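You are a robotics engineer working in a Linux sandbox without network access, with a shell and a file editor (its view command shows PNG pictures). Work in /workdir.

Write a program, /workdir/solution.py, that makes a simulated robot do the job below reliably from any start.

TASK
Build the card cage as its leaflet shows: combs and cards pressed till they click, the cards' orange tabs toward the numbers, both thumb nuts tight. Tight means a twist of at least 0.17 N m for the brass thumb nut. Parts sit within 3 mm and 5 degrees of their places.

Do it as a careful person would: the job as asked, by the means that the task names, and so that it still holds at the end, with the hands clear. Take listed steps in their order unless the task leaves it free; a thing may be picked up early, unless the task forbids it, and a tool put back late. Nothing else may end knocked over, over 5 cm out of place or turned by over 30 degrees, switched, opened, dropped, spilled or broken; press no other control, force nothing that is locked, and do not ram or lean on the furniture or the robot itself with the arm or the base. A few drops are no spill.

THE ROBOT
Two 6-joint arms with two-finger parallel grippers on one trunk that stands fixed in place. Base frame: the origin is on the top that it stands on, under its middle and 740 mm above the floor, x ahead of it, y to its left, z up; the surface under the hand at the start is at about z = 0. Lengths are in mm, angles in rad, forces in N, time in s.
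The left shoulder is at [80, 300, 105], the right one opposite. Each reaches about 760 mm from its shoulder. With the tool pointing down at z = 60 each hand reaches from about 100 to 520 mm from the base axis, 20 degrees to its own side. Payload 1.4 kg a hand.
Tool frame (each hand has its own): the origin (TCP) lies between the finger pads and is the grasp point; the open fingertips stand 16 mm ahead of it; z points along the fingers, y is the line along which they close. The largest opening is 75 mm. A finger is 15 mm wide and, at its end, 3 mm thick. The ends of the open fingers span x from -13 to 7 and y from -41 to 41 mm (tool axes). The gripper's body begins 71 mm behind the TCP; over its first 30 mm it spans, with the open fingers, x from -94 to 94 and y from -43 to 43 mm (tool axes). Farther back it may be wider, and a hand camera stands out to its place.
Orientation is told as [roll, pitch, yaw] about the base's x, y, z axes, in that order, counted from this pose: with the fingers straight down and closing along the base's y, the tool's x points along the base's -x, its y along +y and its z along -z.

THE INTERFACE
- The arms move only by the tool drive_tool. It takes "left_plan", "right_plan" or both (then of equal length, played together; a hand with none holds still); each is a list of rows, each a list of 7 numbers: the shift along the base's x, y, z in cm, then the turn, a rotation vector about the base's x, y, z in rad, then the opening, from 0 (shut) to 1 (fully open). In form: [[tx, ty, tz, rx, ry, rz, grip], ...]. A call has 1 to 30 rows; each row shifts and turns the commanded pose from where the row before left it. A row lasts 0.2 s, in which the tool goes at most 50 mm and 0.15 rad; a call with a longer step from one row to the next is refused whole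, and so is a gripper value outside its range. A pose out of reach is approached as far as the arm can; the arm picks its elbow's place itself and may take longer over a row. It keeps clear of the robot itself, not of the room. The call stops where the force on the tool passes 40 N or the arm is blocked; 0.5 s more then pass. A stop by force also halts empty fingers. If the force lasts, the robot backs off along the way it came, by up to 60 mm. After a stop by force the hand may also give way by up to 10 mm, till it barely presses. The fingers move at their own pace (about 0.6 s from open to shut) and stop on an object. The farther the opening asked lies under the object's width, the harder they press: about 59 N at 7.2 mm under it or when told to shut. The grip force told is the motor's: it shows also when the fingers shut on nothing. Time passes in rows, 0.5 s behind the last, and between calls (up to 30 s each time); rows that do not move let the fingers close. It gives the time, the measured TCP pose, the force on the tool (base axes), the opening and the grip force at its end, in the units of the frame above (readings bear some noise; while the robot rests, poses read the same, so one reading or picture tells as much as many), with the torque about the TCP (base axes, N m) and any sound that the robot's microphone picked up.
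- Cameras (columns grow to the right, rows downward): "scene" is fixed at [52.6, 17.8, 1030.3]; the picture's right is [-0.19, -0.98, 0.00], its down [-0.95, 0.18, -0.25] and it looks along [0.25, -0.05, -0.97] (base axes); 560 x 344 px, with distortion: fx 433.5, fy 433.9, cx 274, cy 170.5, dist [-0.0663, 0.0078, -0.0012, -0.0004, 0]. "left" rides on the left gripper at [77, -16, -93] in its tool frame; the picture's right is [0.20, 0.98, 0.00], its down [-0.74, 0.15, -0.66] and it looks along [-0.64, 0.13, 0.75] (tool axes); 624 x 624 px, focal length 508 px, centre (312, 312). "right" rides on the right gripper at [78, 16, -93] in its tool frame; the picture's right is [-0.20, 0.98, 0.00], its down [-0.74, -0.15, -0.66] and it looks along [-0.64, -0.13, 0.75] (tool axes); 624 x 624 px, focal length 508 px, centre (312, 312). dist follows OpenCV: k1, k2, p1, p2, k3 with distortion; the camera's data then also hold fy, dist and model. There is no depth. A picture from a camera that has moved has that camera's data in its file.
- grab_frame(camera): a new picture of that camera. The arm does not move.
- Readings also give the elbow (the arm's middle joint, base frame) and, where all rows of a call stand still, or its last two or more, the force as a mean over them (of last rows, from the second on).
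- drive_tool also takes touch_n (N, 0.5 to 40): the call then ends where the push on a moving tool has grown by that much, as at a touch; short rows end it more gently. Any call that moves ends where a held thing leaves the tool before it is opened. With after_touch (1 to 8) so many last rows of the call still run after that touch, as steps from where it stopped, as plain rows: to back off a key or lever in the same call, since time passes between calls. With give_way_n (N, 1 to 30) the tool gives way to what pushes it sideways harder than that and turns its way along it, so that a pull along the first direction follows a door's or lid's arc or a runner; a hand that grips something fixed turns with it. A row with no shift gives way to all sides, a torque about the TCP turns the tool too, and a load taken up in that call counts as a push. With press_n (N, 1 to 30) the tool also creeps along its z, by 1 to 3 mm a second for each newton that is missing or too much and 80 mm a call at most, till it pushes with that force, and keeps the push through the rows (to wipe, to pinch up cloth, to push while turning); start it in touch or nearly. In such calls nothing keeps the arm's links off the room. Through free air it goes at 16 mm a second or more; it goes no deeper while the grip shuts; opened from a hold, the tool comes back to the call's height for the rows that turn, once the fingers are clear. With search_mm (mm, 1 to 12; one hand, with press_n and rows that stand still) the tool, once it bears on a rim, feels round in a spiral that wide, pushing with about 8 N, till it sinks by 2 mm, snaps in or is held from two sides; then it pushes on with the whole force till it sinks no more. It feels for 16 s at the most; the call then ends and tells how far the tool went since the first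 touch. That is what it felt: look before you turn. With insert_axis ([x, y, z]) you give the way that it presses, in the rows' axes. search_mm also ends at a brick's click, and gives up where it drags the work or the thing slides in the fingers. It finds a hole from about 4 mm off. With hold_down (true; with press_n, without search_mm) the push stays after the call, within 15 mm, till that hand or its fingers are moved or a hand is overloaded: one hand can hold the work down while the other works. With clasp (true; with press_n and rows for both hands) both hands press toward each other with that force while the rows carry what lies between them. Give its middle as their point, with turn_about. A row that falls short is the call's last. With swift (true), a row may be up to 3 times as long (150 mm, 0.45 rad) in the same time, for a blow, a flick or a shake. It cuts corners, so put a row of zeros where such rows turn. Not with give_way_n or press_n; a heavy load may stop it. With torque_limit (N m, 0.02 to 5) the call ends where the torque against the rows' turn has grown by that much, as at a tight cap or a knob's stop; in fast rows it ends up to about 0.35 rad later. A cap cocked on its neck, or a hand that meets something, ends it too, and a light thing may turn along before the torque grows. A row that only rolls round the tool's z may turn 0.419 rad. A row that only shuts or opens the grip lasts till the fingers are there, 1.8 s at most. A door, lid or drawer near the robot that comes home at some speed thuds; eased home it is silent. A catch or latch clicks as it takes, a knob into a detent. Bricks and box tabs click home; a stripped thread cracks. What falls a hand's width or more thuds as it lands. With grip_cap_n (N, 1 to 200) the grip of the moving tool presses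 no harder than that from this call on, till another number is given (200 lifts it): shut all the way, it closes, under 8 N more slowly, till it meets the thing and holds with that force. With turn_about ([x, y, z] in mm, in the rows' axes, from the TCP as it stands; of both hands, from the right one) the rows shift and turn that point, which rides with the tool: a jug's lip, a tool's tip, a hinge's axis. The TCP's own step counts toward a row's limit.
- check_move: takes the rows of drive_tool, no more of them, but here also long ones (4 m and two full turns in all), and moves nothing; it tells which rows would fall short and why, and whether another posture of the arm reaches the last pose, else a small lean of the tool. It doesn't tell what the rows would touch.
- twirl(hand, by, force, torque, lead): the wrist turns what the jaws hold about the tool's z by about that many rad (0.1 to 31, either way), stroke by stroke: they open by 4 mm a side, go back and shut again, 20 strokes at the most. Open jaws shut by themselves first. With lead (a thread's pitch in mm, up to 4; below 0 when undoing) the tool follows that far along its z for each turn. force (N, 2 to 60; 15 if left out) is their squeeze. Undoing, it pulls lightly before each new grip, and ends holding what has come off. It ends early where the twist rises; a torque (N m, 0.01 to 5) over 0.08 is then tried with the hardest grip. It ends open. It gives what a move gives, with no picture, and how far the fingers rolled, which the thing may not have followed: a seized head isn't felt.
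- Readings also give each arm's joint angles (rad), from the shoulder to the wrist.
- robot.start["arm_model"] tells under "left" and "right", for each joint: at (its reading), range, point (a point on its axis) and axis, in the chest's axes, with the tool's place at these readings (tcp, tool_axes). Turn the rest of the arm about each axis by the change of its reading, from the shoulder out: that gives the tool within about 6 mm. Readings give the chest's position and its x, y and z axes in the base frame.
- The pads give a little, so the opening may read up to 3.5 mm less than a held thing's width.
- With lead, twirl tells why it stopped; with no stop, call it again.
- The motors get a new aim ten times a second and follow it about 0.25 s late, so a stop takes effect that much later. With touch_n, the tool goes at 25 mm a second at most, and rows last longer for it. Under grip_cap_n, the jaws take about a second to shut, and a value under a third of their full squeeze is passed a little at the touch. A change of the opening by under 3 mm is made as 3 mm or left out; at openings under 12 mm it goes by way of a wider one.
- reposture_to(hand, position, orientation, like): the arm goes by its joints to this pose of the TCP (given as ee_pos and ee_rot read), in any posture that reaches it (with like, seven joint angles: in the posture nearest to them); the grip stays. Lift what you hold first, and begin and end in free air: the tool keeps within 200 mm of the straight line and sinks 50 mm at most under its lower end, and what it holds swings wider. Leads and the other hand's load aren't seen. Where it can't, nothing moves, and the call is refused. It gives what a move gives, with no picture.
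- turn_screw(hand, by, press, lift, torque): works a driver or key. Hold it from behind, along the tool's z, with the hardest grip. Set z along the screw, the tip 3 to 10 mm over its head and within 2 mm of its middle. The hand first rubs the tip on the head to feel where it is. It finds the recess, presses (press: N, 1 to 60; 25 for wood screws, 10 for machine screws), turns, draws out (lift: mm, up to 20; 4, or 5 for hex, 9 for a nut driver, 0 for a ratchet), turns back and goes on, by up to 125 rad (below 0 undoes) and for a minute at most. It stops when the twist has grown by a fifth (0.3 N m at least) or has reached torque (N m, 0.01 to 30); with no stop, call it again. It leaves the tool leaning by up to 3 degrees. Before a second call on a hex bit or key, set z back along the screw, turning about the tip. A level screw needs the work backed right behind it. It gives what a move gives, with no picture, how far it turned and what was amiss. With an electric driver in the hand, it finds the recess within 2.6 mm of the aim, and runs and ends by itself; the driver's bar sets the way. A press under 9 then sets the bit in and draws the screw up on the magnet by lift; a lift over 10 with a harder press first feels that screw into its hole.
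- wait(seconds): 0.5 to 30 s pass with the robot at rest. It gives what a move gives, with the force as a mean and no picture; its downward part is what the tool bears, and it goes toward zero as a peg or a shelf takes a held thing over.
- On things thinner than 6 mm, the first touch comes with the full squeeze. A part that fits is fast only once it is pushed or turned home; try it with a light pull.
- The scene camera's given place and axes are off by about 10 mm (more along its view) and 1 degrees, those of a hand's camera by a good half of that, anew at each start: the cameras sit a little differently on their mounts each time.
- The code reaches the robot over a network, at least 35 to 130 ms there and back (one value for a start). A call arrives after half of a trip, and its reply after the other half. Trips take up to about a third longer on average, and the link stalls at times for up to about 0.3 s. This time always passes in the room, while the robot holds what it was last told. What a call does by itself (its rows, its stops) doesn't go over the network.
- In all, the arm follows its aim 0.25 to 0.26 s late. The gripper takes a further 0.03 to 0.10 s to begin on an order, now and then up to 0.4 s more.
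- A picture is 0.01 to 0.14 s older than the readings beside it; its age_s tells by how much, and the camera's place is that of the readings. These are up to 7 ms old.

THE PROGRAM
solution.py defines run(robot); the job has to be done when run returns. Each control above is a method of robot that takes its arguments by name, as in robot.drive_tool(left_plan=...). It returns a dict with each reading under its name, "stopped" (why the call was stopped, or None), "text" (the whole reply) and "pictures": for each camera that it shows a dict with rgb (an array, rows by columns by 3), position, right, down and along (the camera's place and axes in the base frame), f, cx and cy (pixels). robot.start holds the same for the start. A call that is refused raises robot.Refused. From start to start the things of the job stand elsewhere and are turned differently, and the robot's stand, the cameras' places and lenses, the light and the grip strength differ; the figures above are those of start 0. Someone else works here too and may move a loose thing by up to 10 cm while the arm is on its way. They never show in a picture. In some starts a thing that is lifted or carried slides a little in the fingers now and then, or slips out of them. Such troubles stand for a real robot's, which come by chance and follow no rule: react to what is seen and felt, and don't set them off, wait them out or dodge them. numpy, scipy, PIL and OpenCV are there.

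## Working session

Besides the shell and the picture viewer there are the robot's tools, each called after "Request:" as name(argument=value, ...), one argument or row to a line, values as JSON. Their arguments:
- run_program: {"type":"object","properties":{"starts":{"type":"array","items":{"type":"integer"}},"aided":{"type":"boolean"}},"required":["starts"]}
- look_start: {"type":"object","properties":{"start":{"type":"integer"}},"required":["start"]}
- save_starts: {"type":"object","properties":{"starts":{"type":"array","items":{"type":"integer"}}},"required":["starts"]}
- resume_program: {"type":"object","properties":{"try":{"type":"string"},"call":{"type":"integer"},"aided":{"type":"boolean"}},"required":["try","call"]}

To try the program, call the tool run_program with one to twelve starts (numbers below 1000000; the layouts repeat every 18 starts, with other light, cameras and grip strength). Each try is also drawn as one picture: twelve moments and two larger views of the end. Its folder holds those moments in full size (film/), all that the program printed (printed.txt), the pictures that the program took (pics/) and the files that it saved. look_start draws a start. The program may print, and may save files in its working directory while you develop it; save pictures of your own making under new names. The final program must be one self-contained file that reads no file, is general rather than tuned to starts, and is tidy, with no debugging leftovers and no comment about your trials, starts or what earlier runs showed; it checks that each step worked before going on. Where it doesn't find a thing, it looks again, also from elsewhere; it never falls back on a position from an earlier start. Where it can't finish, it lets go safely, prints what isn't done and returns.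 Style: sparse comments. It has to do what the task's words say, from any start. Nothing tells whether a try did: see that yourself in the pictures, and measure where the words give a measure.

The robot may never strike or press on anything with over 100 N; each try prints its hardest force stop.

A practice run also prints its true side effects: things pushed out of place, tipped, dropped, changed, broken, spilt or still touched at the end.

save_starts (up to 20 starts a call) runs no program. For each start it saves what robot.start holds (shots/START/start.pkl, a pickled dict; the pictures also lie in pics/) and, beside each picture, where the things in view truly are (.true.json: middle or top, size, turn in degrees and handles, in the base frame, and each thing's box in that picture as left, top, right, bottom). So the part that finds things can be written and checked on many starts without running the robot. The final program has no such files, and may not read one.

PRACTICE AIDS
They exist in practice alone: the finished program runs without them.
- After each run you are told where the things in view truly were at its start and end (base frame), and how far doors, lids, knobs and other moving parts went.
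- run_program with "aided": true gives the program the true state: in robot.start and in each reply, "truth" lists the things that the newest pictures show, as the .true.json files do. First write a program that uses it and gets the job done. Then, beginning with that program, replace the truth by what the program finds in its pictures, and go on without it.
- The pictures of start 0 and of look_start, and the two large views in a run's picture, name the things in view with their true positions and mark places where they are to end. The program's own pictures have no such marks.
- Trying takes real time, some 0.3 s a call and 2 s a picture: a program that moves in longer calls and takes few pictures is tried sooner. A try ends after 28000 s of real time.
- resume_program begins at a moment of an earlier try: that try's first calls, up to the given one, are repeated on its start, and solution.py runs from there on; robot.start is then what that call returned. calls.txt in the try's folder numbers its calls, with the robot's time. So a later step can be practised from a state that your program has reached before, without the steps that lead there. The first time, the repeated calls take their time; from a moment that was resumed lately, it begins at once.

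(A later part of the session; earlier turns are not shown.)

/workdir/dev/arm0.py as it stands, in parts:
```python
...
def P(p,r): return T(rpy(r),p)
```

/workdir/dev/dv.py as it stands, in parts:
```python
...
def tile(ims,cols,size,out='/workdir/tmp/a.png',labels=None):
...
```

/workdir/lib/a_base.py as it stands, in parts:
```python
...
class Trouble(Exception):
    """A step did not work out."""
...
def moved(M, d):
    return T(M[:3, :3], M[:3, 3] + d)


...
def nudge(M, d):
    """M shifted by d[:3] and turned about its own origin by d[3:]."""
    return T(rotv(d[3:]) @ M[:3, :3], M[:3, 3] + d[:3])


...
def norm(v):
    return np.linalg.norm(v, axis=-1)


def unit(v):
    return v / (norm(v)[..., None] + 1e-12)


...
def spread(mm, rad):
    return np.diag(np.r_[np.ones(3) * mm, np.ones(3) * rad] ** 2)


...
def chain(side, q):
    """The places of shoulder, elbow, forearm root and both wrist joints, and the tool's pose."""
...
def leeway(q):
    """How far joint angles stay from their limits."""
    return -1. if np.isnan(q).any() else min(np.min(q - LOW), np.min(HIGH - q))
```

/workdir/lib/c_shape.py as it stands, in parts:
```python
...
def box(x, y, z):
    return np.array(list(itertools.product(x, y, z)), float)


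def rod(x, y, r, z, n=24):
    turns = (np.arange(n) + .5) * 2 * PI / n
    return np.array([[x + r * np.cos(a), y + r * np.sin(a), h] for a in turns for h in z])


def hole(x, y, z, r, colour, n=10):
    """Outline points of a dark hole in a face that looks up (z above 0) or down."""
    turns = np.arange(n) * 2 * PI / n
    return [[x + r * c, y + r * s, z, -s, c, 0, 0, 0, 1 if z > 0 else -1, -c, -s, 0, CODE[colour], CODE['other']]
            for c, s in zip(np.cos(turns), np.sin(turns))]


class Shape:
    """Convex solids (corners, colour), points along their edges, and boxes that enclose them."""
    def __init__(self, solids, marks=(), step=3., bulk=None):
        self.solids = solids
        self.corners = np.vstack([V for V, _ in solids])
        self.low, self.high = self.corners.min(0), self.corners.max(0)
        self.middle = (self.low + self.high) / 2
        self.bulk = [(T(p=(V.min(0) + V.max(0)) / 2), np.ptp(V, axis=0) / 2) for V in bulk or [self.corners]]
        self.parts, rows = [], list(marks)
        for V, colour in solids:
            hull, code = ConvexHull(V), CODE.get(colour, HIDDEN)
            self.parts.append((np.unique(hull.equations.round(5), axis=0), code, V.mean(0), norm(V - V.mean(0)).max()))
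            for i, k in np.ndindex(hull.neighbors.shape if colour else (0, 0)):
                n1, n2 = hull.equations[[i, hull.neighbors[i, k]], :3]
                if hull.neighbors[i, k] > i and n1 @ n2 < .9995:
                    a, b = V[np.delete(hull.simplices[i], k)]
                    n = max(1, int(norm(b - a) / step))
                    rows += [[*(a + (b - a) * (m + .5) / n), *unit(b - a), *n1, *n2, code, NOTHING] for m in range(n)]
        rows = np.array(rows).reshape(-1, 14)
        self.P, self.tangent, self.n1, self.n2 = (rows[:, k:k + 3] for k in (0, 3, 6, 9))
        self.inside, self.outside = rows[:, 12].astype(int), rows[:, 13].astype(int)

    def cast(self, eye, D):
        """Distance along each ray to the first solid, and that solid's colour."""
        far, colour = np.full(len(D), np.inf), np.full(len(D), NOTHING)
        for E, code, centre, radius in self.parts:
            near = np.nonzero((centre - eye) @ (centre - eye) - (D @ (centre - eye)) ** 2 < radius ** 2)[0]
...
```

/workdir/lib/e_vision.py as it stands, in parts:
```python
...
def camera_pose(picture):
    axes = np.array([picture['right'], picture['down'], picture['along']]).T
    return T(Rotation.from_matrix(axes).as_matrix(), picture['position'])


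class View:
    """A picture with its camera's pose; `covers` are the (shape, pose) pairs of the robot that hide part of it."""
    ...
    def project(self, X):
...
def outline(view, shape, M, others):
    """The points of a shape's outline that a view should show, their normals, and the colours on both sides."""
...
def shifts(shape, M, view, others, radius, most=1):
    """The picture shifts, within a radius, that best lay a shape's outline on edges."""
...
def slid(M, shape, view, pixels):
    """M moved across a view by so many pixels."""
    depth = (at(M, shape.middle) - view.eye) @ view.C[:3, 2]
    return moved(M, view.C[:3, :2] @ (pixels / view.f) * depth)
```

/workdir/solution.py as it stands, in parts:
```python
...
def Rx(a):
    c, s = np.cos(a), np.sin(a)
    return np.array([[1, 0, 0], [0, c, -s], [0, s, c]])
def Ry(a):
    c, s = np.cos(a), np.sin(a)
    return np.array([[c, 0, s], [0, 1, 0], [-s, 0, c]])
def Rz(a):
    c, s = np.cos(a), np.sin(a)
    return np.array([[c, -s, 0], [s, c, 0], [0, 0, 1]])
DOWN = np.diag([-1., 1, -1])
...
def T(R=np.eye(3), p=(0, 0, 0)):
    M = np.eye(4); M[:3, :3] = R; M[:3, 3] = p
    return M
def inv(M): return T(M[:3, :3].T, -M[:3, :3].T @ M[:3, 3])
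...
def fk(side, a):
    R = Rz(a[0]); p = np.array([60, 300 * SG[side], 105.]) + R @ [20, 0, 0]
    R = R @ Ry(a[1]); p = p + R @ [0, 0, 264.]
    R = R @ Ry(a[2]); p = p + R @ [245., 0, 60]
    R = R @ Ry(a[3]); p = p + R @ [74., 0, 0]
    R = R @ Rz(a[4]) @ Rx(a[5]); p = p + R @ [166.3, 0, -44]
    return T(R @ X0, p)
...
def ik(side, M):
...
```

View /workdir/tmp/a.png

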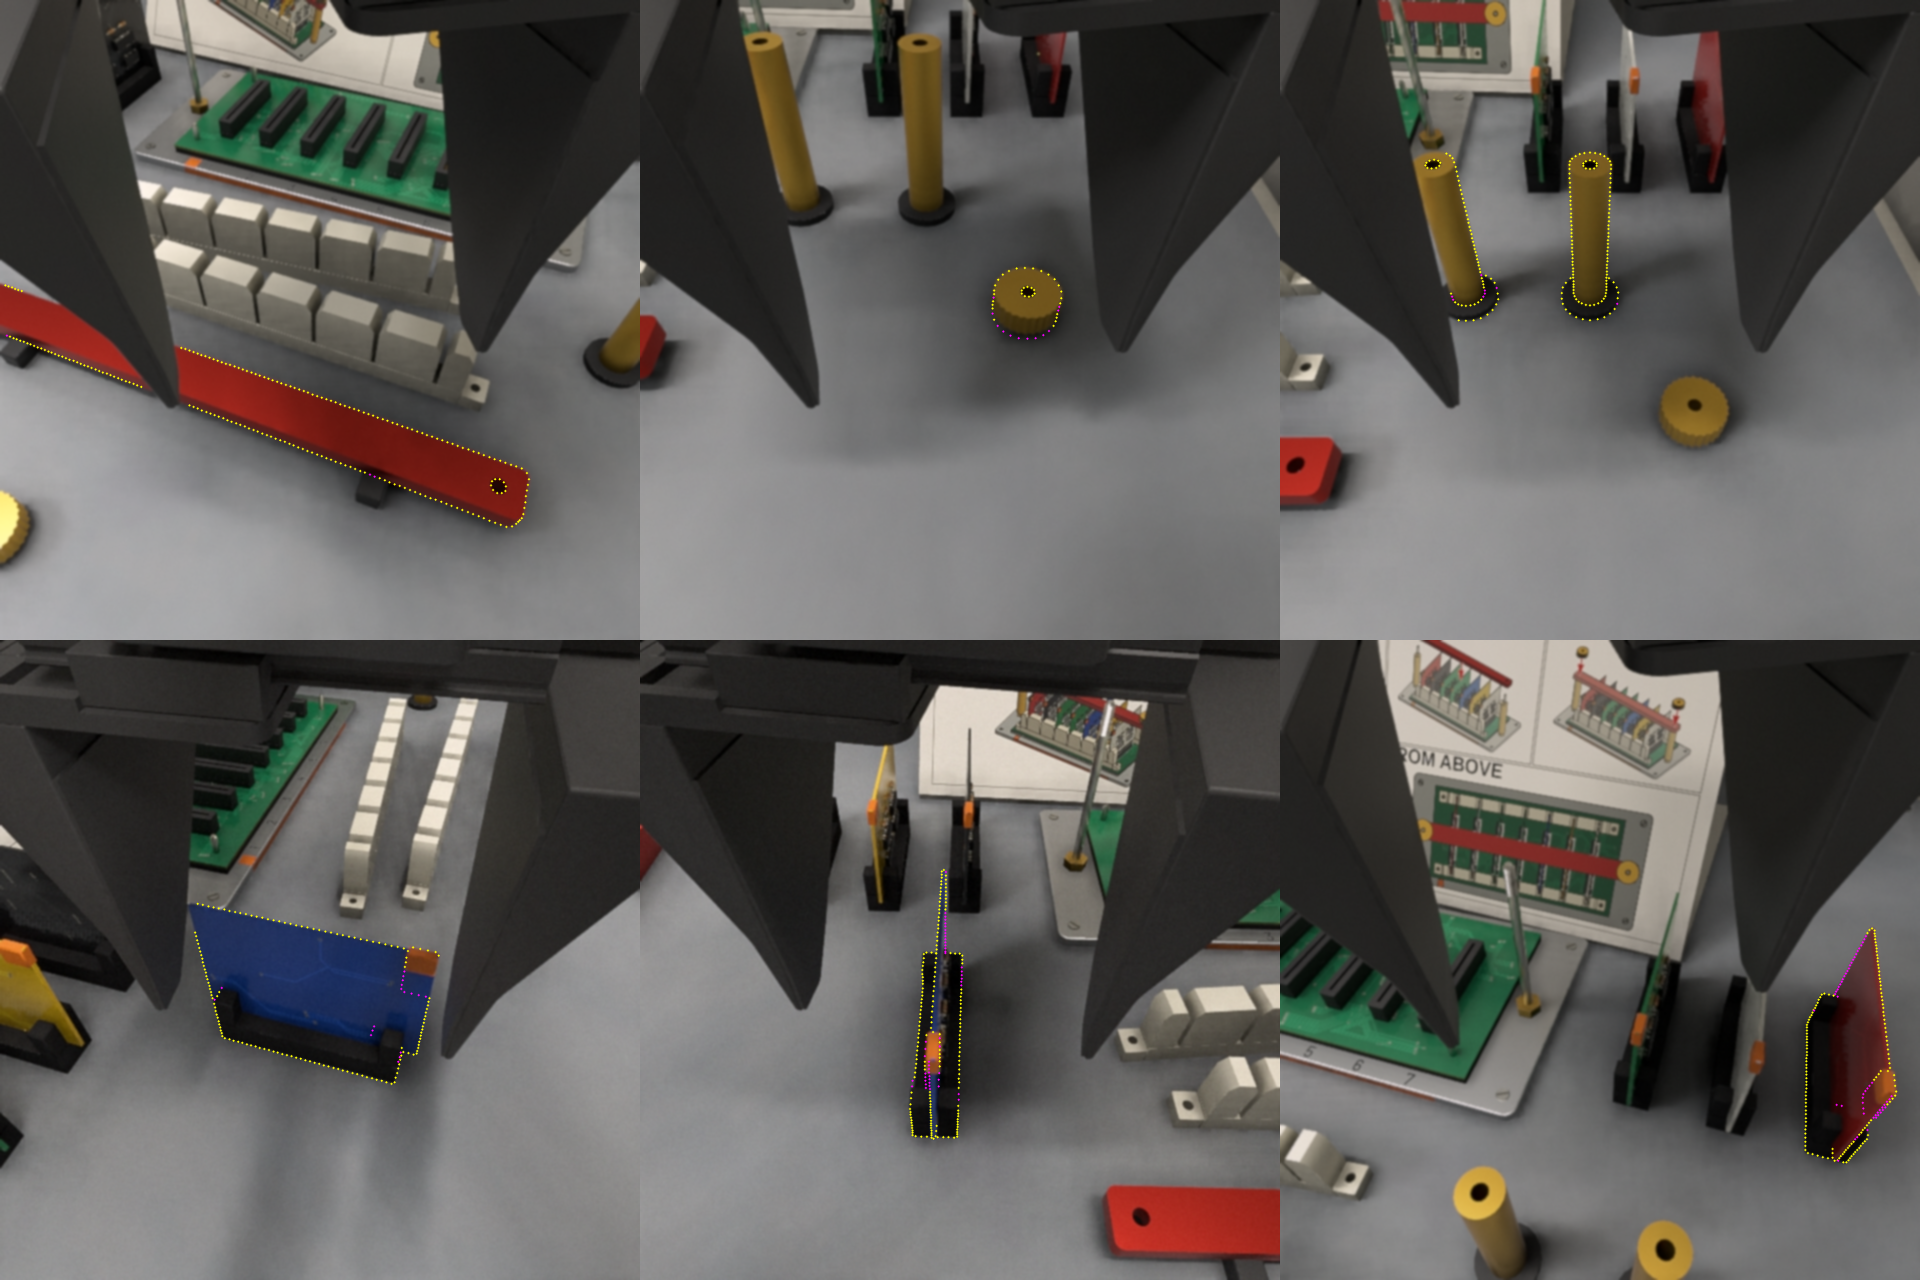

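```bash
cd /workdir
cat > lib/d_parts.py <<'E'
# The cage's frame lies on its board, with slot 1 toward +y and the numbers toward -x.
# A part's frame lies at the middle of its underside and is turned as in the finished cage.
BOARD, PITCH, PIN_X, PIN_Y, STUD_Y, STUD_TOP = 11.6, 28., 41., 101., 124., 86.
CARDS = ['red', 'black', 'green', 'green', 'blue', 'yellow', 'white']


def cage_shape():
    sockets = [box((-33.2, 25.3), (k * PITCH - 4.4, k * PITCH + 4.4), (0, 12)) for k in range(-3, 4)]
    pins = [rod(x, y, 1.6, (0, 11), 4) for x in (PIN_X, -PIN_X) for y in (PIN_Y, -PIN_Y)]
    studs = [rod(0, y, r, z, 8) for y in (STUD_Y, -STUD_Y) for r, z in ((2.2, (0, STUD_TOP)), (6, (-6, 0)))]
    board, spacer = (box((-51.8, 51.8), (-111.9, 111.9), z) for z in ((-1.06, 0), (-6, -1.06)))
    plate = box((-62, 62), (-138, 138), (-BOARD, -6))
    solids = [(board, 'green'), (plate, 'grey')] + [(V, 'black') for V in [spacer] + sockets]
    return Shape(solids + [(V, None) for V in pins + studs], step=4,
                 bulk=[plate, np.vstack([board, spacer]), np.vstack(sockets)] + pins + studs)


def comb_shape():
    solids = [box((-6, 6), (-106.1, 106.1), (0, 8.1))]
    slits = [-97.3] + [k * PITCH for k in range(-3, 4)] + [97.3]
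    for a, b in zip(slits, slits[1:]):
        solids.append(np.vstack([box((-6, 6), (a + 1.2, b - 1.2), (8, 31.1)), box((-6, 6), (a + 3.8, b - 3.8), [35.2])]))
    holes = hole(0, PIN_Y, 8.1, 1.9, 'cream') + hole(0, -PIN_Y, 8.1, 1.9, 'cream')
    return Shape([(V, 'cream') for V in solids], holes, 2.5)


def card_solids(colour):
    return [(box((-43.7, 43.7), (-.8, .8), (7.3, 63)), colour), (box((-30, 22), (-.8, .8), (0, 7.3)), 'other'),
            (box((-43.8, -34.2), (-2, 2), (55, 63.1)), 'orange'), (box((-30, 30), (-3.5, -.8), (14, 44)), None)]


def holder_solids():
    return [(box((-37.7, 37.7), (-8.7, 8.7), (-5, 7)), 'black'), (box((-37.7, -28), (-8.7, 8.7), (7, 20)), 'black'),
            (box((28, 37.7), (-8.7, 8.7), (7, 20)), 'black')]


def bar_shape():
    V = np.vstack([box((-10, 10), (-132, 132), (0, 8.2)), box((-8, 8), (-134.1, 134.1), (0, 8.2))])
    return Shape([(V, 'red')], hole(0, STUD_Y, 8.2, 2.7, 'red') + hole(0, -STUD_Y, 8.2, 2.7, 'red'))


def finger_solids():
    """The finger on the tool's +y side, its pad at y = 0."""
    levels = [box(x, y, [z]) for x, y, z in (((-6, 7.1), (-.3, 2.7), 16), ((-28.9, 7.1), (0, 7.5), -10.5),
                                             ((-51, 7.1), (2.3, 17.7), -35), ((-82, 7.1), (3, 30), -60))]
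    return [(np.vstack(pair), None) for pair in zip(levels, levels[1:])]


def finger_outline(width):
    """The edges of both fingers that the hand's camera sees against the background."""
    corners = np.array([[-50.95, 2.31, -35], [-6.05, -.29, 14.98], [7.11, -.29, 16], [7.11, 2.74, 16],
                        [7.05, 7.5, -10.54], [7.1, 17.66, -35]]) + [0, width / 2, 0]
    outward = np.array([[0, -1, 0], [0, -1, 0], [0, 0, 1], [0, 1, 0], [0, 1, 0]])
    marks = [[*(a + (b - a) * (k + 1) / (n + 1)) * flip, *unit(b - a) * flip, .64, 0, -.75, *out * flip, CODE['black'], 0]
             for flip in ([1, 1, 1], [1, -1, 1])
             for a, b, out, n in zip(corners, corners[1:], outward, (40, 5, 2, 12, 24)) for k in range(n)]
    return Shape([(box((-1, 1), (-1, 1), (-1, 1)), None)], marks)


CAGE, COMB, BAR = cage_shape(), comb_shape(), bar_shape()
CARD = {colour: Shape(card_solids(colour), step=2) for colour in CARDS}
HOLDER = Shape(holder_solids())
PILLAR = Shape([(rod(0, 0, 7.45, (0, 68.3)), 'brass')], hole(0, 0, 68.3, 2.5, 'brass'), 2)
PEG = Shape([(rod(0, 0, 12.9, (-4, 0)), 'black'), (rod(0, 0, 2, (0, 30), 4), None)],
            bulk=[box((-12, 12), (-12, 12), (-4, 0)), box((-2, 2), (-2, 2), (0, 30))])
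NUT = Shape([(rod(0, 0, 12.4, (0, 13), 36), 'brass')], hole(0, 0, 13, 2.45, 'brass'), 2)
LEAFLET = Shape([(np.array([[x, y, z] for y in (-210, 210) for x, z in ((-96, 0), (96, 0), (0, 265))]), 'paper')], step=8)
LEAFLET.bulk = [(T(Ry(s * .348), [-s * 29, 0, 126]), np.array([20, 210, 141.])) for s in (1, -1)]
FINGER = Shape(finger_solids())
PALM = Shape([(box((-100, 8), (-80, 80), (-90, -60)), None)])
MIRROR = np.diag([1., -1, 1, 1])


def hand_covers(tool, width):
    apart = T(p=[0, width / 2, 0])
    return [(FINGER, tool @ apart), (FINGER, tool @ MIRROR @ apart), (PALM, tool)]


def finger_balls():
    balls = []
    for z in (14.5, 11, 7, 3, -2, -8, -15, -23, -33, -45, -59):
        r = np.interp(-z, (-16, 10.5, 35, 60), (1.5, 3.8, 8.9, 15))
        back = np.interp(-z, (-16, 35, 71), (-6, -51, -94))
        balls += [[x, r, z, r] for x in np.linspace(7.1 - r, back + r, int((7 - back) / (1.6 * r + 1.5)) + 1)]
    return np.array(balls)


FINGER_BALLS = finger_balls()
HAND_BALLS = np.array([[x, y, -82, 15] for x in (-80, -56, -32, -8) for y in (-36, -12, 12, 36)]
                      + [[-44, 0, z, 34] for z in (-110, -135, -160)] + [[-78, 0, -108, 20]]
                      + [[x, 0, -122 + x / 4, 13] for x in (-5, 15, 35, 55)] + [[84, 0, -101, 36]], float)


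class Thing:
    """Something in the room; `seat` is the cage-frame pose that a part is to end in."""

    def __init__(self, name, shape, M, kind=None):
        self.name, self.shape, self.M, self.kind = name, shape, M, kind
        self.seat, self.stand, self.done = None, None, False

    @property
    def centre(self):
        return at(self.M, self.shape.middle)


E
python3 - <<'E'
s=open('/workdir/lib/c_shape.py').read()
s=s.replace("hull.neighbors.shape if colour else (0, 0)","hull.neighbors.shape if colour not in (None, 'grey') else (0, 0)")
s=s.replace('''        self.inside, self.outside = rows[:, 12].astype(int), rows[:, 13].astype(int)
''','''        self.inside, self.outside = rows[:, 12].astype(int), rows[:, 13].astype(int)
        grid = [np.linspace(a, b, int((b - a) / 7) + 2) for a, b in zip(self.low, self.high)]
        rim = box(*grid)
        rim = rim[((rim == self.low) | (rim == self.high)).sum(1) >= 2]
        self.balls = np.c_[rim, np.zeros(len(rim))]
''')
open('/workdir/lib/c_shape.py','w').write(s)
E
cat > lib/g_arm.py <<'E'
# ---------------------------------------------------------------- arms

def box_distances(balls, boxes):
    """For each ball (x, y, z, radius), how far it stays from the nearest of some boxes (pose, half sizes)."""
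    axes = np.stack([inv(M)[:3] for M, _ in boxes], 1).reshape(-1, 4).astype(np.float32)
    half = np.array([h for _, h in boxes], np.float32).T[..., None]
    points = np.c_[balls[:, :3], np.ones(len(balls))].astype(np.float32)
    out = np.abs(axes @ points.T).reshape(3, len(boxes), -1) - half
    return (np.sqrt((np.maximum(out, 0) ** 2).sum(0)) + np.minimum(out.max(0), 0)).min(0) - balls[:, 3]


def ball_distance(A, B):
    return (norm(A[:, None, :3] - B[:, :3]) - A[:, None, 3] - B[:, 3]).min()


def carried(M, balls):
    return np.c_[at(M, balls[:, :3]), balls[:, 3]]


def between(A, B, n):
    """n poses along the straight way from A to B, ending with B."""
    return [nudge(A, gap(B, A) * (k + 1) / n) for k in range(n)]


class Arm:
    """One arm. Its true pose is its read pose, corrected by what its camera has shown."""

    def __init__(self, cell, side, errors):
        self.cell, self.side, self.errors = cell, side, errors
        self.held, self.G, self.grip = None, None, 1.
        self.read(cell.robot.start)
        self.told_mount = inv(self.reading) @ camera_pose(cell.robot.start['pictures'][side])
        self.mount = self.told_mount
        self.white = np.full(3, 120.)

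    def read(self, reply):
        roll, pitch, yaw = reply[self.side + '_ee_rot']
        self.reading = T(Rz(yaw) @ Ry(pitch) @ Rx(roll) @ DOWN, reply[self.side + '_ee_pos'])
        self.q, self.width = ik(self.side, self.reading), reply[self.side + '_grip_width']
        if self.held:
            self.held.M = self.tool @ inv(self.G)

    def pose(self, q, state=None):
        x = (self.cell.state if state is None else state)[self.errors]
        return moved(fk(self.side, q + x[:6]), x[6:9])

    def camera(self, q, state=None):
        x = (self.cell.state if state is None else state)[self.errors]
        return self.pose(q, state) @ nudge(self.mount, x[9:])

    def solve(self, M):
        x = self.cell.state[self.errors]
        return ik(self.side, moved(M, -x[6:9])) - x[:6]

    @property
    def tool(self):
        return self.pose(self.q)

    @property
    def other(self):
        return next(arm for arm in self.cell.arms if arm is not self)

    def balls(self, q, width):
        """Balls that enclose the upper arm, the rest of the links, and the hand."""
        x = self.cell.state[self.errors]
        (shoulder, elbow, root, wrist, swivel), tool = chain(self.side, q + x[:6])
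        upper = np.c_[np.linspace(shoulder, elbow, 6) + x[6:9], np.full(6, 46)]
        fore = np.c_[np.vstack([np.linspace(root, wrist, 5), swivel]) + x[6:9], np.full(6, 46)]
        finger = FINGER_BALLS + [0, width / 2, 0, 0]
        return upper, fore, carried(moved(tool, x[6:9]), np.vstack([finger, finger * [1, -1, 1, 1], HAND_BALLS]))

    def clearance(self, qs, width=None, load=None, ignore=(), other=None):
        """How far each posture stays from the room and the robot; `load` is a held shape with its grasp."""
        width = self.width if width is None else width
        boxes = self.cell.boxes([self.held, *ignore])
        theirs = np.vstack(self.other.balls(*(other or (self.other.q, self.other.width))))
        result = []
        for q in qs:
            upper, fore, hand = self.balls(q, width)
            if load:
                hand = np.vstack([hand, carried(self.pose(q) @ inv(load[1]), load[0].balls)])
            mine = np.vstack([upper[2:], fore, hand])
            near = theirs[norm(theirs[:, :3] - hand[0, :3]) < 330]
            result.append(min(box_distances(mine, boxes).min(), ball_distance(hand, upper), ball_distance(mine[:10], theirs),
                              ball_distance(hand, near) if len(near) else np.inf))
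        return np.array(result)

    @property
    def load(self):
        return self.held and (self.held.shape, self.G)

    # ---- moving

    def call(self, control, **arguments):
        reply = getattr(self.cell.robot, control)(**arguments)
        for arm in self.cell.arms:
            arm.read(reply)
        return reply

    def play(self, qs, rest=0, **options):
        """Goes through postures, one a row, as steps from where the arm is read."""
        poses = [self.reading] + [fk(self.side, q) for q in qs]
        rows = [[*(d[:3] / 10), *d[3:], self.grip] for d in map(gap, poses[1:], poses)] + [[0] * 6 + [self.grip]] * rest
        for k in range(0, len(rows), 30):
            reply = self.call('drive_tool', **{self.side + '_plan': np.array(rows[k:k + 30], float).tolist()}, **options)
            if reply['stopped']:
                break
        return reply

    def line(self, A, B, step=8.):
        """Postures along a straight line, or None where it leaves the arm's reach."""
        d = gap(B, A)
        qs = [self.solve(M) for M in between(A, B, int(max(norm(d[:3]) / step, norm(d[3:]) / .08)) + 1)]
        return qs if min(map(leeway, qs)) > .003 else None

    def glide(self, M, step=8., rest=0, **options):
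        qs = self.line(self.tool, M, step)
        if qs is None:
            raise Trouble('out of reach')
        return self.play(qs, rest, **options)

    def settle(self, M, within=.7, points=((0, 0, 0),), tries=4):
        """Corrects the pose till some points that ride with the tool are close enough to their places."""
        for _ in range(tries):
            if norm((at(M, points) - at(self.tool, points)) * [1, 1, .5]).max() < within:
                break
            self.glide(M)

    def open(self, width):
        self.grip = float(np.clip(width / 75, 0, 1))
        return self.play([], rest=1)

    def sweep(self, a, b, step):
        """Postures from a to b, about `step` mm apart."""
        n = int(np.abs(b - a) @ [480, 450, 350, 260, 200, 170] * .7 / step) + 1
        return list(np.linspace(a, b, n + 1)[1:])

    def route(self, goal, ignore=()):
        """Corner postures of a way to a goal that keeps well off everything between its ends."""
        ends = np.array([self.q, goal])
        margins = self.clearance(ends, load=self.load, ignore=ignore) - 1.5
        tips = np.array([self.pose(q)[:3, 3] for q in ends])

        def free(a, b, want):
            qs = self.sweep(a, b, 12)
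            for some in (qs[2::5], qs):
                away = norm(np.array([self.pose(q)[:3, 3] for q in some]).reshape(-1, 1, 3) - tips)
                need = np.minimum(want, (margins + .25 * away).min(1))
                if (self.clearance(some, load=self.load, ignore=ignore) < need).any():
                    return False
            return True

        def raised(q, by):
            return np.clip(q + by * np.array([0, -1, .3, .5, 0, 0]), LOW + .05, HIGH - .05)

        for want in (30, 14):
            for by in (0, .15, .3, .55):
                way = [ends[0], raised(ends[0], by), raised(goal, by), goal] if by else list(ends)
                if all(free(a, b, want) for a, b in zip(way, way[1:])):
                    return way
            trees = [[[q]] for q in ends]
            for k in range(300):
                tree, rest = trees[k % 2], trees[1 - k % 2]
                aim = np.clip(ends[RNG.integers(2)] + RNG.normal(0, .55, 6) + [0, -.25, 0, 0, 0, 0], LOW + .08, HIGH - .08)
                branch = min(tree, key=lambda way: norm(way[-1] - aim))
                aim = branch[-1] + (aim - branch[-1]) * min(1, RNG.uniform(.2, .9) / norm(aim - branch[-1]))
                if free(branch[-1], aim, want):
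                    tree.append(branch + [aim])
                    nearest = min(rest, key=lambda way: norm(way[-1] - aim))
                    if free(aim, nearest[-1], want):
                        way = (tree[-1] + nearest[::-1])[::1 - k % 2 * 2]
                        for i in range(len(way) - 2, 0, -1):
                            if free(way[i - 1], way[i + 1], want):
                                del way[i]
                        return way
        raise Trouble('no free way')

    def move(self, goal, ignore=()):
        """Goes to a posture through free air."""
        way = self.route(goal, ignore)
        fine = [way[0]] + [q for a, b in zip(way, way[1:]) for q in self.sweep(a, b, 4)]
        poses = [fk(self.side, q) for q in fine]
        steps = [max(norm(d[:3]) / 38, norm(d[3:]) / .125) for d in map(gap, poses[1:], poses)]
        length = np.r_[0, np.cumsum(steps)]
        t = np.linspace(0, 1, int(length[-1] + 2.5) + 1)
        pace = np.minimum(1, np.minimum(t, 1 - t)[1:] * (len(t) - 1) / 2.5 + .3)
        marks = np.cumsum(pace) / pace.sum() * length[-1]
        reply = self.play([np.array([np.interp(s, length, joint) for joint in np.array(fine).T]) for s in marks])
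        if reply['stopped']:
            raise Trouble('stopped on the way: %s' % reply['stopped'])

    # ---- looking

    def look(self):
        picture = self.cell.robot.grab_frame(camera=self.side)['pictures'][self.side]
        self.reading = camera_pose(picture) @ inv(self.told_mount)
        self.q = ik(self.side, self.reading)
        if self.held:
            self.held.M = self.tool @ inv(self.G)
        view = View(picture, self.camera(self.q), self.white, hand_covers(self.tool, self.width))
        view.covers += hand_covers(self.other.tool, self.other.width)
        return view

    def find_mount(self, pictures):
        """Where the camera sits on the hand, from the outline of the open fingers."""
        shape, views = finger_outline(75), [View(picture, self.told_mount, self.white) for picture in pictures]
        starts = [moved(slid(T(), shape, views[0], s), depth * self.told_mount[:3, 2])
                  for s in shifts(shape, T(), views[0], [], 56, 2) for depth in (0, -8, 8)]
        fits = [Fit(shape, T(), spread(6, .008), views[:1], reach=(20, 14, 9, 5), start=M) for M in starts]
        fit = Fit(shape, T(), spread(6, .008), views, reach=(5, 3), start=max(fits, key=lambda fit: fit.found).M)
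        if fit.share > .55:
            self.mount = inv(fit.M) @ self.told_mount
        return fit.share > .55


E
cat > lib/h_cell.py <<'E'
# ---------------------------------------------------------------- the work cell

def block(x, y, z):
    V = box(x, y, z)
    return T(p=V.mean(0)), np.ptp(V, axis=0) / 2


class Cell:
    """The robot and what it knows of the room.

    The state holds the cage's offset from where it was first seen and, for each arm, the offsets of its
    joints, its base and its camera. Every good picture of the cage refines it.
    """

    def __init__(self, robot):
        self.robot, self.things, self.cage, self.anchor = robot, [], None, None
        arm = np.r_[np.full(6, .03), 8, 8, 3, np.full(3, .6), np.full(3, .003)]
        self.state, self.cov = np.zeros(36), np.diag(np.r_[25, 25, .3, .001, .001, .06, arm, arm] ** 2)
        self.arms = [Arm(self, side, slice(6 + 15 * k, 21 + 15 * k)) for k, side in enumerate(SIGN)]
        self.furniture = [block((-900, 1200), (-1500, 1500), (-100, 0)), block((-90, 42), (-48, 48), (0, 40)),
                          block((-70, 15), (-28, 28), (0, 900)), block((740, 900), (-1500, 1500), (0, 1500))]
        self.furniture += [block((15, 105), (y - 45, y + 45), (0, 70)) for y in (300, -300)]

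    def boxes(self, ignore=()):
        return self.furniture + [(thing.M @ M, half) for thing in self.things if thing not in ignore
                                 for M, half in thing.shape.bulk]

    def scenery(self, *ignore):
        return [(thing.shape, thing.M) for thing in self.things if thing not in ignore]

    def place_cage(self, M):
        self.cage.M = M
        for thing in self.things:
            if thing.done:
                thing.M = M @ thing.seat

    def sight_cage(self, arm, view):
        """Fits the cage in an arm's newest view, refines the state and moves the view's camera to match."""
        def seen(state):
            return gap(view.C @ inv(arm.camera(arm.q, state)) @ nudge(self.anchor, state[:6]), expected)

        expected = nudge(self.anchor, self.state[:6])
        self.place_cage(expected)
        H = np.array([seen(self.state + 1e-4 * e) / 1e-4 for e in np.eye(36)]).T
        S = H @ self.cov @ H.T + spread(.7, .003)
        others, doubt = self.scenery(self.cage), np.sqrt(S.diagonal()[:3].sum())
        if doubt > 4:
            starts = [slid(expected, CAGE, view, s) for s in shifts(CAGE, expected, view, others, int(min(80, doubt * 4)), 4)]
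            starts += [M @ T(p=[0, y, 0]) for M in starts[:1] for y in (PITCH, -PITCH)]
            fit = max((Fit(CAGE, expected, S, [view], others, (16, 9, 5, 3), M) for M in starts), key=lambda fit: fit.found)
        else:
            fit = Fit(CAGE, expected, S, [view], others, (9, 5, 3))
        d = gap(fit.M, expected)
        if fit.share < .6 or fit.found < (180 if doubt > 4 else 50) or d @ np.linalg.solve(S, d) > 40:
            return None
        gain = self.cov @ H.T @ np.linalg.inv(S)
        self.state, self.cov = self.state + gain @ d, self.cov - gain @ (S - fit.cov) @ gain.T
        shift = arm.camera(arm.q) @ inv(view.C)
        view.C, view.covers[:3] = shift @ view.C, hand_covers(arm.tool, arm.width)
        self.place_cage(shift @ fit.M)
        if arm.held:
            arm.held.M = arm.tool @ inv(arm.G)
        return fit

    def viewpoint(self, arm, points, distance, ignore=(), prefer=lambda C: 0):
        """A free posture from which an arm's camera sees most of some points, or None."""
        target, aim = points.mean(0), Rx(-.26)
        options = []
        for turn, steep, roll, far in itertools.product(np.arange(0, 6.28, .393), (.55, .8, 1.05, 1.3), np.arange(-3, 4) * .45, (1, 1.3, 1.7)):
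            R = Rz(turn) @ Ry(steep) @ [[0, 0, 1], [1, 0, 0], [0, 1, 0]] @ Rz(roll)
            C = T(R @ aim, target - R[:, 2] * distance * far)
            q = arm.solve(C @ inv(arm.mount))
            if leeway(q) > .06:
                options.append((prefer(C) + far - 1 + .5 * abs(steep - 1) + .12 * norm(q - arm.q), q, C))
        best, scenery = (np.inf, None), self.scenery(arm.held, *ignore)
        for cost, q, C in sorted(options, key=lambda option: option[0]):
            if cost > best[0]:
                break
            if arm.clearance([q], load=arm.load)[0] > 25:
                local = at(inv(C), points)
                far, _ = cast(scenery + hand_covers(arm.pose(q), arm.width), C[:3, 3], unit(points - C[:3, 3]))
                shown = (np.abs(local[:, :2]).max(1) < .58 * local[:, 2]) & (far > norm(local) - 3)
                best = min(best, (cost + 4 * (1 - shown.mean()), q), key=lambda option: option[0])
        return best[1]


E
cat > dev/log.py <<'E'

import pickle, time
LOG = []
_call, _look = Arm.call, Arm.look
def call(self, control, **kw):
    r = _call(self, control, **kw)
    self.cell.truth = r.get('truth') or getattr(self.cell, 'truth', None)
    self.cell.n = getattr(self.cell, 'n', 0) + 1
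    self.cell.t = r['time']
    extra = [l for l in r['text'].split('\n') if l and not l.startswith(('left', 'right', 'time', 'chest'))]
    if extra or r['stopped']: print('   [%d] %s %s %s' % (self.cell.n, self.side, control, r['stopped']), extra)
    return r
def look(self):
    grab = self.cell.robot.grab_frame
    got = {}
    class R:
        def __getattr__(s, k): return getattr(robot, k)
        def grab_frame(s, **kw):
            got['r'] = grab(**kw); return got['r']
    robot = self.cell.robot; self.cell.robot = R()
    try: v = _look(self)
    finally: self.cell.robot = robot
    self.cell.n = getattr(self.cell, 'n', 0) + 1
    self.cell.truth = got['r'].get('truth') or getattr(self.cell, 'truth', None)
    pic = dict(got['r']['pictures'][self.side]); pic['rgb'] = cv2.imencode('.png', pic['rgb'])[1]
    LOG.append(dict(side=self.side, pic=pic, view=v, n=self.cell.n, tool=self.tool, width=self.width, white=self.white.copy(), truth=got['r'].get('truth'),
                    held=self.held and self.held.name, things=[(t.name, t.M.copy(), t.done) for t in self.cell.things], other=(self.other.tool, self.other.width)))
    for e in LOG[:-1]:
        if 'view' in e: e['C'] = e.pop('view').C
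    v.index = len(LOG) - 1
    return v
Arm.call, Arm.look = call, look
def save_log():
    for e in LOG:
        if 'view' in e: e['C'] = e.pop('view').C
    pickle.dump(LOG, open('log.pkl', 'wb'))
np.set_printoptions(precision=2, suppress=True, linewidth=200)
def dd(A, B): return gap(A, B) * [1, 1, 1, 57.3, 57.3, 57.3]
def tru(cell, *words):
    for t in cell.truth or []:
        if any(w in t['name'] for w in words): print('      truth', t['name'], t['centre'], t['yaw'], t['tilt'], {k: v for k, v in t.items() if k not in ('name', 'centre', 'size', 'yaw', 'tilt', 'box', 'foot_top_z')})
E
cat > dev/x0.py <<'E'

COL = {'power': 'red', 'processor': 'black', 'memory': 'green', 'video': 'blue', 'sound': 'yellow', 'port': 'white'}
def setup(robot, K=(418, -110), leaf=(583, -101, -3)):
    c = Cell(robot)
    c.anchor = T(p=[*K, BOARD]); c.cage = Thing('cage', CAGE, c.anchor); c.things.append(c.cage)
    c.things.append(Thing('leaflet', LEAFLET, T(Rz(np.radians(leaf[2])), [leaf[0], leaf[1], 0])))
    c.cov[:2, :2] = np.eye(2) * .01; c.cov[5, 5] = 1e-8
    for t in robot.start['truth']:
        w = t['name'].split(); M = T(Rz(np.radians(t['yaw'] + 90)), [*t['centre'][:2], t['foot_top_z'][0]])
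        if w[-1] == 'card': c.things += [Thing(COL[w[0]], CARD[COL[w[0]]], M, 'card'), Thing('holder', HOLDER, M)]; c.things[-2].stand = c.things[-1]
        if w[-1] == 'pillar': c.things += [Thing('pillar', PILLAR, M, 'pillar'), Thing('peg', PEG, M)]; c.things[-2].stand = c.things[-1]
        if w[-1] == 'comb': c.things.append(Thing('comb', COMB, M, 'comb'))
        if w[-1] == 'bar': c.things.append(Thing('bar', BAR, M, 'bar'))
        if w[0] == 'brass': c.things.append(Thing('nut', NUT, M, 'nut'))
    return c
def calibrate(c):
    pts = at(c.cage.M, box((-50, 0, 50), (-110, -55, 0, 55, 110), [13]))
    for arm in c.arms[::-1]:
        s = SIGN[arm.side]
        arm.move(arm.solve(T(Ry(.1) @ DOWN, [220, 270 * s, 120])))
        v = arm.look(); w = np.median(v.rgb[:200].reshape(-1, 3), 0) * arm.white; arm.white = w / w.mean() * 120
        p = dict(LOG[-1]['pic']); p['rgb'] = cv2.imdecode(p['rgb'], 1)
        print(arm.side, arm.white, arm.find_mount([p, c.robot.start['pictures'][arm.side]]), dd(arm.mount, arm.told_mount))
        seen = []
        for k in range(5):
            t0 = time.process_time()
            q = c.viewpoint(arm, pts, 240, prefer=lambda C: sum(1.5 * max(0, 1 - norm(gap(C, D)[3:]) / .8) for D in seen))
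            t1 = time.process_time(); arm.move(q); v = arm.look(); seen.append(v.C); t2 = time.process_time()
            f = c.sight_cage(arm, v)
            print(k, q, f and (f.found, f.count, dd(c.cage.M, c.anchor)), '%.1f %.1f %.1f' % (t1 - t0, t2 - t1, time.process_time() - t2))
        x = c.state[arm.errors]; print(x[:6] * 57.3, x[6:12], x[12:] * 57.3)
        park(arm)
def park(arm): arm.move(np.array([.25 * SIGN[arm.side], -.35, .35, 1.1, 0, 0]))
E
cat > dev/x1.py <<'E'
def run(robot):
    try:
        c = setup(robot); calibrate(c)
        pickle.dump((c.state, c.cov, [(a.mount, a.white, a.told_mount) for a in c.arms]), open('cal.pkl', 'wb'))
    finally: save_log()
E
cat > mk <<'E'
#!/bin/bash
cd /workdir; cat lib/*.py "$@" > solution.py; python3 -m py_compile solution.py
E
chmod +x mk; ./mk dev/log.py dev/x0.py dev/x1.py
```

```text
(no output)
```

Request:
run_program(
  starts=[0],
  aided=true,
)

```text
start 0: the program ran to its end; ended at 45 s after 26 calls; force stops 0; side effects: none; picture: runs/007_start0/film.png
truly, at the start (base frame, mm): spacer pillar middle [303.0, -270.0, 38.0], turned -90.0 degrees; spacer pillar middle [303.0, -325.0, 38.0], turned -90.0 degrees; locking bar middle [217.0, -104.0, 13.0], turned -90.0 degrees; guide comb middle [302.0, -95.0, 18.0], turned -85.0 degrees; guide comb middle [262.0, -112.0, 18.0], turned -90.0 degrees; power card middle [418.0, -391.0, 37.0], turned -90.0 degrees; processor card middle [418.0, 79.0, 37.0], turned -90.0 degrees; memory card middle [418.0, 169.0, 37.0], turned -90.0 degrees; memory card middle [418.0, -301.0, 37.0], turned -90.0 degrees; video card middle [288.0, 89.0, 37.0], turned -90.0 degrees; sound card middle [418.0, 124.0, 37.0], turned -90.0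 degrees; port card middle [418.0, -346.0, 37.0], turned -90.0 degrees; brass thumb nut middle [240.0, -363.0, 7.0], turned 34.0 degrees; brass thumb nut middle [137.0, -63.0, 7.0], turned 86.0 degrees; scrap tray middle [398.0, 315.0, 11.0], turned -90.0 degrees; cooling fan middle [374.0, 530.0, 62.0], turned -90.0 degrees
truly, at the end (base frame, mm): spacer pillar middle [303.0, -270.0, 38.0], turned -90.0 degrees; spacer pillar middle [303.0, -325.0, 38.0], turned -90.0 degrees; locking bar middle [217.0, -104.0, 13.0], turned -90.0 degrees; guide comb middle [302.0, -95.0, 18.0], turned -85.0 degrees; guide comb middle [262.0, -112.0, 18.0], turned -90.0 degrees; power card middle [418.0, -391.0, 37.0], turned -90.0 degrees; processor card middle [418.0, 79.0, 37.0], turned -90.0 degrees; memory card middle [418.0, 169.0, 37.0], turned -90.0 degrees; memory card middle [418.0, -301.0, 37.0], turned -90.0 degrees; video card middle [288.0, 89.0, 37.0], turned -90.0 degrees; sound card middle [418.0, 124.0, 37.0], turned -90.0 degrees; port card middle [418.0, -346.0, 37.0], turned -90.0 degrees; brass thumb nut middle [240.0, -363.0, 7.0], turned 34.0 degrees; brass thumb nut middle [137.0, -63.0, 7.0], turned 86.0 degrees; scrap tray middle [398.0, 315.0, 11.0], turned -90.0 degrees; cooling fan middle [374.0, 530.0, 62.0], turned -90.0 degrees
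right [120.12 121.11 118.76] True [ 0.59 -0.53  1.65 -0.88  0.24 -0.24]
0 [ 0.16 -0.02  0.37  0.8   0.49 -0.37] (np.int64(356), 458, array([ 0.27, -0.06,  0.22,  0.01,  0.04,  0.01])) 0.2 0.1 0.3
1 [ 0.64  0.37 -0.22  1.31 -0.27  0.8 ] (np.int64(420), 451, array([-0.48,  0.24,  0.77,  0.11,  0.12,  0.1 ])) 0.3 0.1 0.2
2 [-0.15  0.23  0.02  1.39  0.78  0.01] (np.int64(413), 473, array([-0.86,  0.31, -0.27,  0.1 ,  0.08, -0.07])) 0.3 0.1 0.0
3 [ 0.75  0.03  0.03  1.29 -0.3  -0.28] (np.int64(422), 444, array([ 0.3 , -0.23,  0.27,  0.13,  0.15,  0.06])) 0.3 0.1 0.0
4 [ 0.91  0.27  0.09  1.11 -0.58 -0.98] (np.int64(352), 388, array([-0.25,  0.41,  0.36,  0.09,  0.17,  0.08])) 0.3 0.1 0.0
[-0.24  0.31 -0.83 -2.39 -0.76  0.59] [-14.57   2.12  -0.07  -0.51   1.04   0.1 ] [-0.06 -0.12 -0.19]
left [124.11 119.64 116.25] True [ 1.63 -5.65 -7.41 -0.23  0.33  0.47]
0 [-0.81  0.61 -0.51  1.07 -0.03 -0.61] (np.int64(436), 473, array([ 0.  ,  0.  ,  0.06,  0.05,  0.06, -0.02])) 0.2 0.1 0.2
1 [-0.88  0.64 -0.83  1.45  0.03  0.13] (np.int64(438), 456, array([-0.08,  0.46,  0.2 ,  0.06,  0.  , -0.09])) 0.2 0.1 0.0
2 [-0.92  0.48 -0.53  1.25  0.15  1.7 ] (np.int64(384), 420, array([ 0.03,  0.35,  0.2 ,  0.02,  0.05, -0.07])) 0.2 0.1 0.0
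3 [-0.84  0.26 -0.51  1.43  0.07  0.94] (np.int64(398), 420, array([ 0.31,  1.32,  0.04,  0.04, -0.  ,  0.17])) 0.2 0.1 0.0
4 [-0.42  0.48 -0.24  1.07 -0.74  0.16] (np.int64(369), 402, array([ 0.13, -0.08, -0.12, -0.16,  0.1 ,  0.26])) 0.2 0.1 0.0
[ 0.48  0.1   0.49 -1.49 -0.42 -1.  ] [-7.43 -0.3   1.24 -0.45  0.35 -0.07] [-0.11 -0.12 -0.06]
```

```bash
cd /workdir; cat > dev/sh.py <<'E'
"python3 dev/sh.py RUN cols size idx... : pictures with the believed outlines"
exec(open('/workdir/dev/dv.py').read())
def shape_of(name):
    if name in CARD: return CARD[name]
    return globals().get(name.upper())
def view_of(e):
    p=dict(e['pic']); p['rgb']=cv2.imdecode(p['rgb'],1)
    return View(p,e['C'],e['white'],hand_covers(e['tool'],e['width'])+hand_covers(*e['other']) if e['side']!='scene' else [])
def things_of(e): return [(shape_of(n),M) for n,M,_ in e['things'] if shape_of(n)]
def overlay(e,on=True,scale=2):
    v=view_of(e); im=cv2.resize(cv2.imdecode(e['pic']['rgb'],1)[:,:,::-1].copy(),None,fx=scale,fy=scale,interpolation=cv2.INTER_CUBIC)
    th=things_of(e)
    if on:
      for k,(s,M) in enumerate(th):
        i=outline(v,s,M,th[:k]+th[k+1:])[0]
        for u in v.project(at(M,s.P[i])): cv2.circle(im,tuple(np.rint((u+.5)*scale-.5).astype(int)),1,(255,0,255),-1)
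    return np.ascontiguousarray(im[::-1,::-1]) if e['side']!='scene' else im
def log(run): return pickle.load(open(glob.glob(f'/workdir/runs/{run}*/log.pkl')[0],'rb'))
if __name__=='__main__':
    L=log(sys.argv[1]); idx=[int(x) for x in sys.argv[4:]] or range(len(L))
    tile([overlay(L[i],not os.environ.get('RAW')) for i in idx],int(sys.argv[2]),int(sys.argv[3]),labels=[f"{i%len(L)} n{L[i]['n']}" for i in idx])
E
python3 dev/sh.py 007 4 470; cat runs/007_start0/calls.txt | cut -c1-150 | head -30
```

```text
1 2.0 s drive_tool
2 2.0 s grab_frame
3 4.9 s drive_tool
4 5.0 s grab_frame
5 8.1 s drive_tool
6 8.2 s grab_frame
7 11.3 s drive_tool
8 11.3 s grab_frame
9 15.2 s drive_tool
10 15.3 s grab_frame
11 18.2 s drive_tool
12 18.2 s grab_frame
13 22.7 s drive_tool
14 24.7 s drive_tool
15 24.7 s grab_frame
16 28.5 s drive_tool
17 28.5 s grab_frame
18 31.3 s drive_tool
19 31.3 s grab_frame
20 35.2 s drive_tool
21 35.2 s grab_frame
22 37.9 s drive_tool
23 37.9 s grab_frame
24 41.9 s drive_tool
25 42.0 s grab_frame
26 45.0 s drive_tool
```

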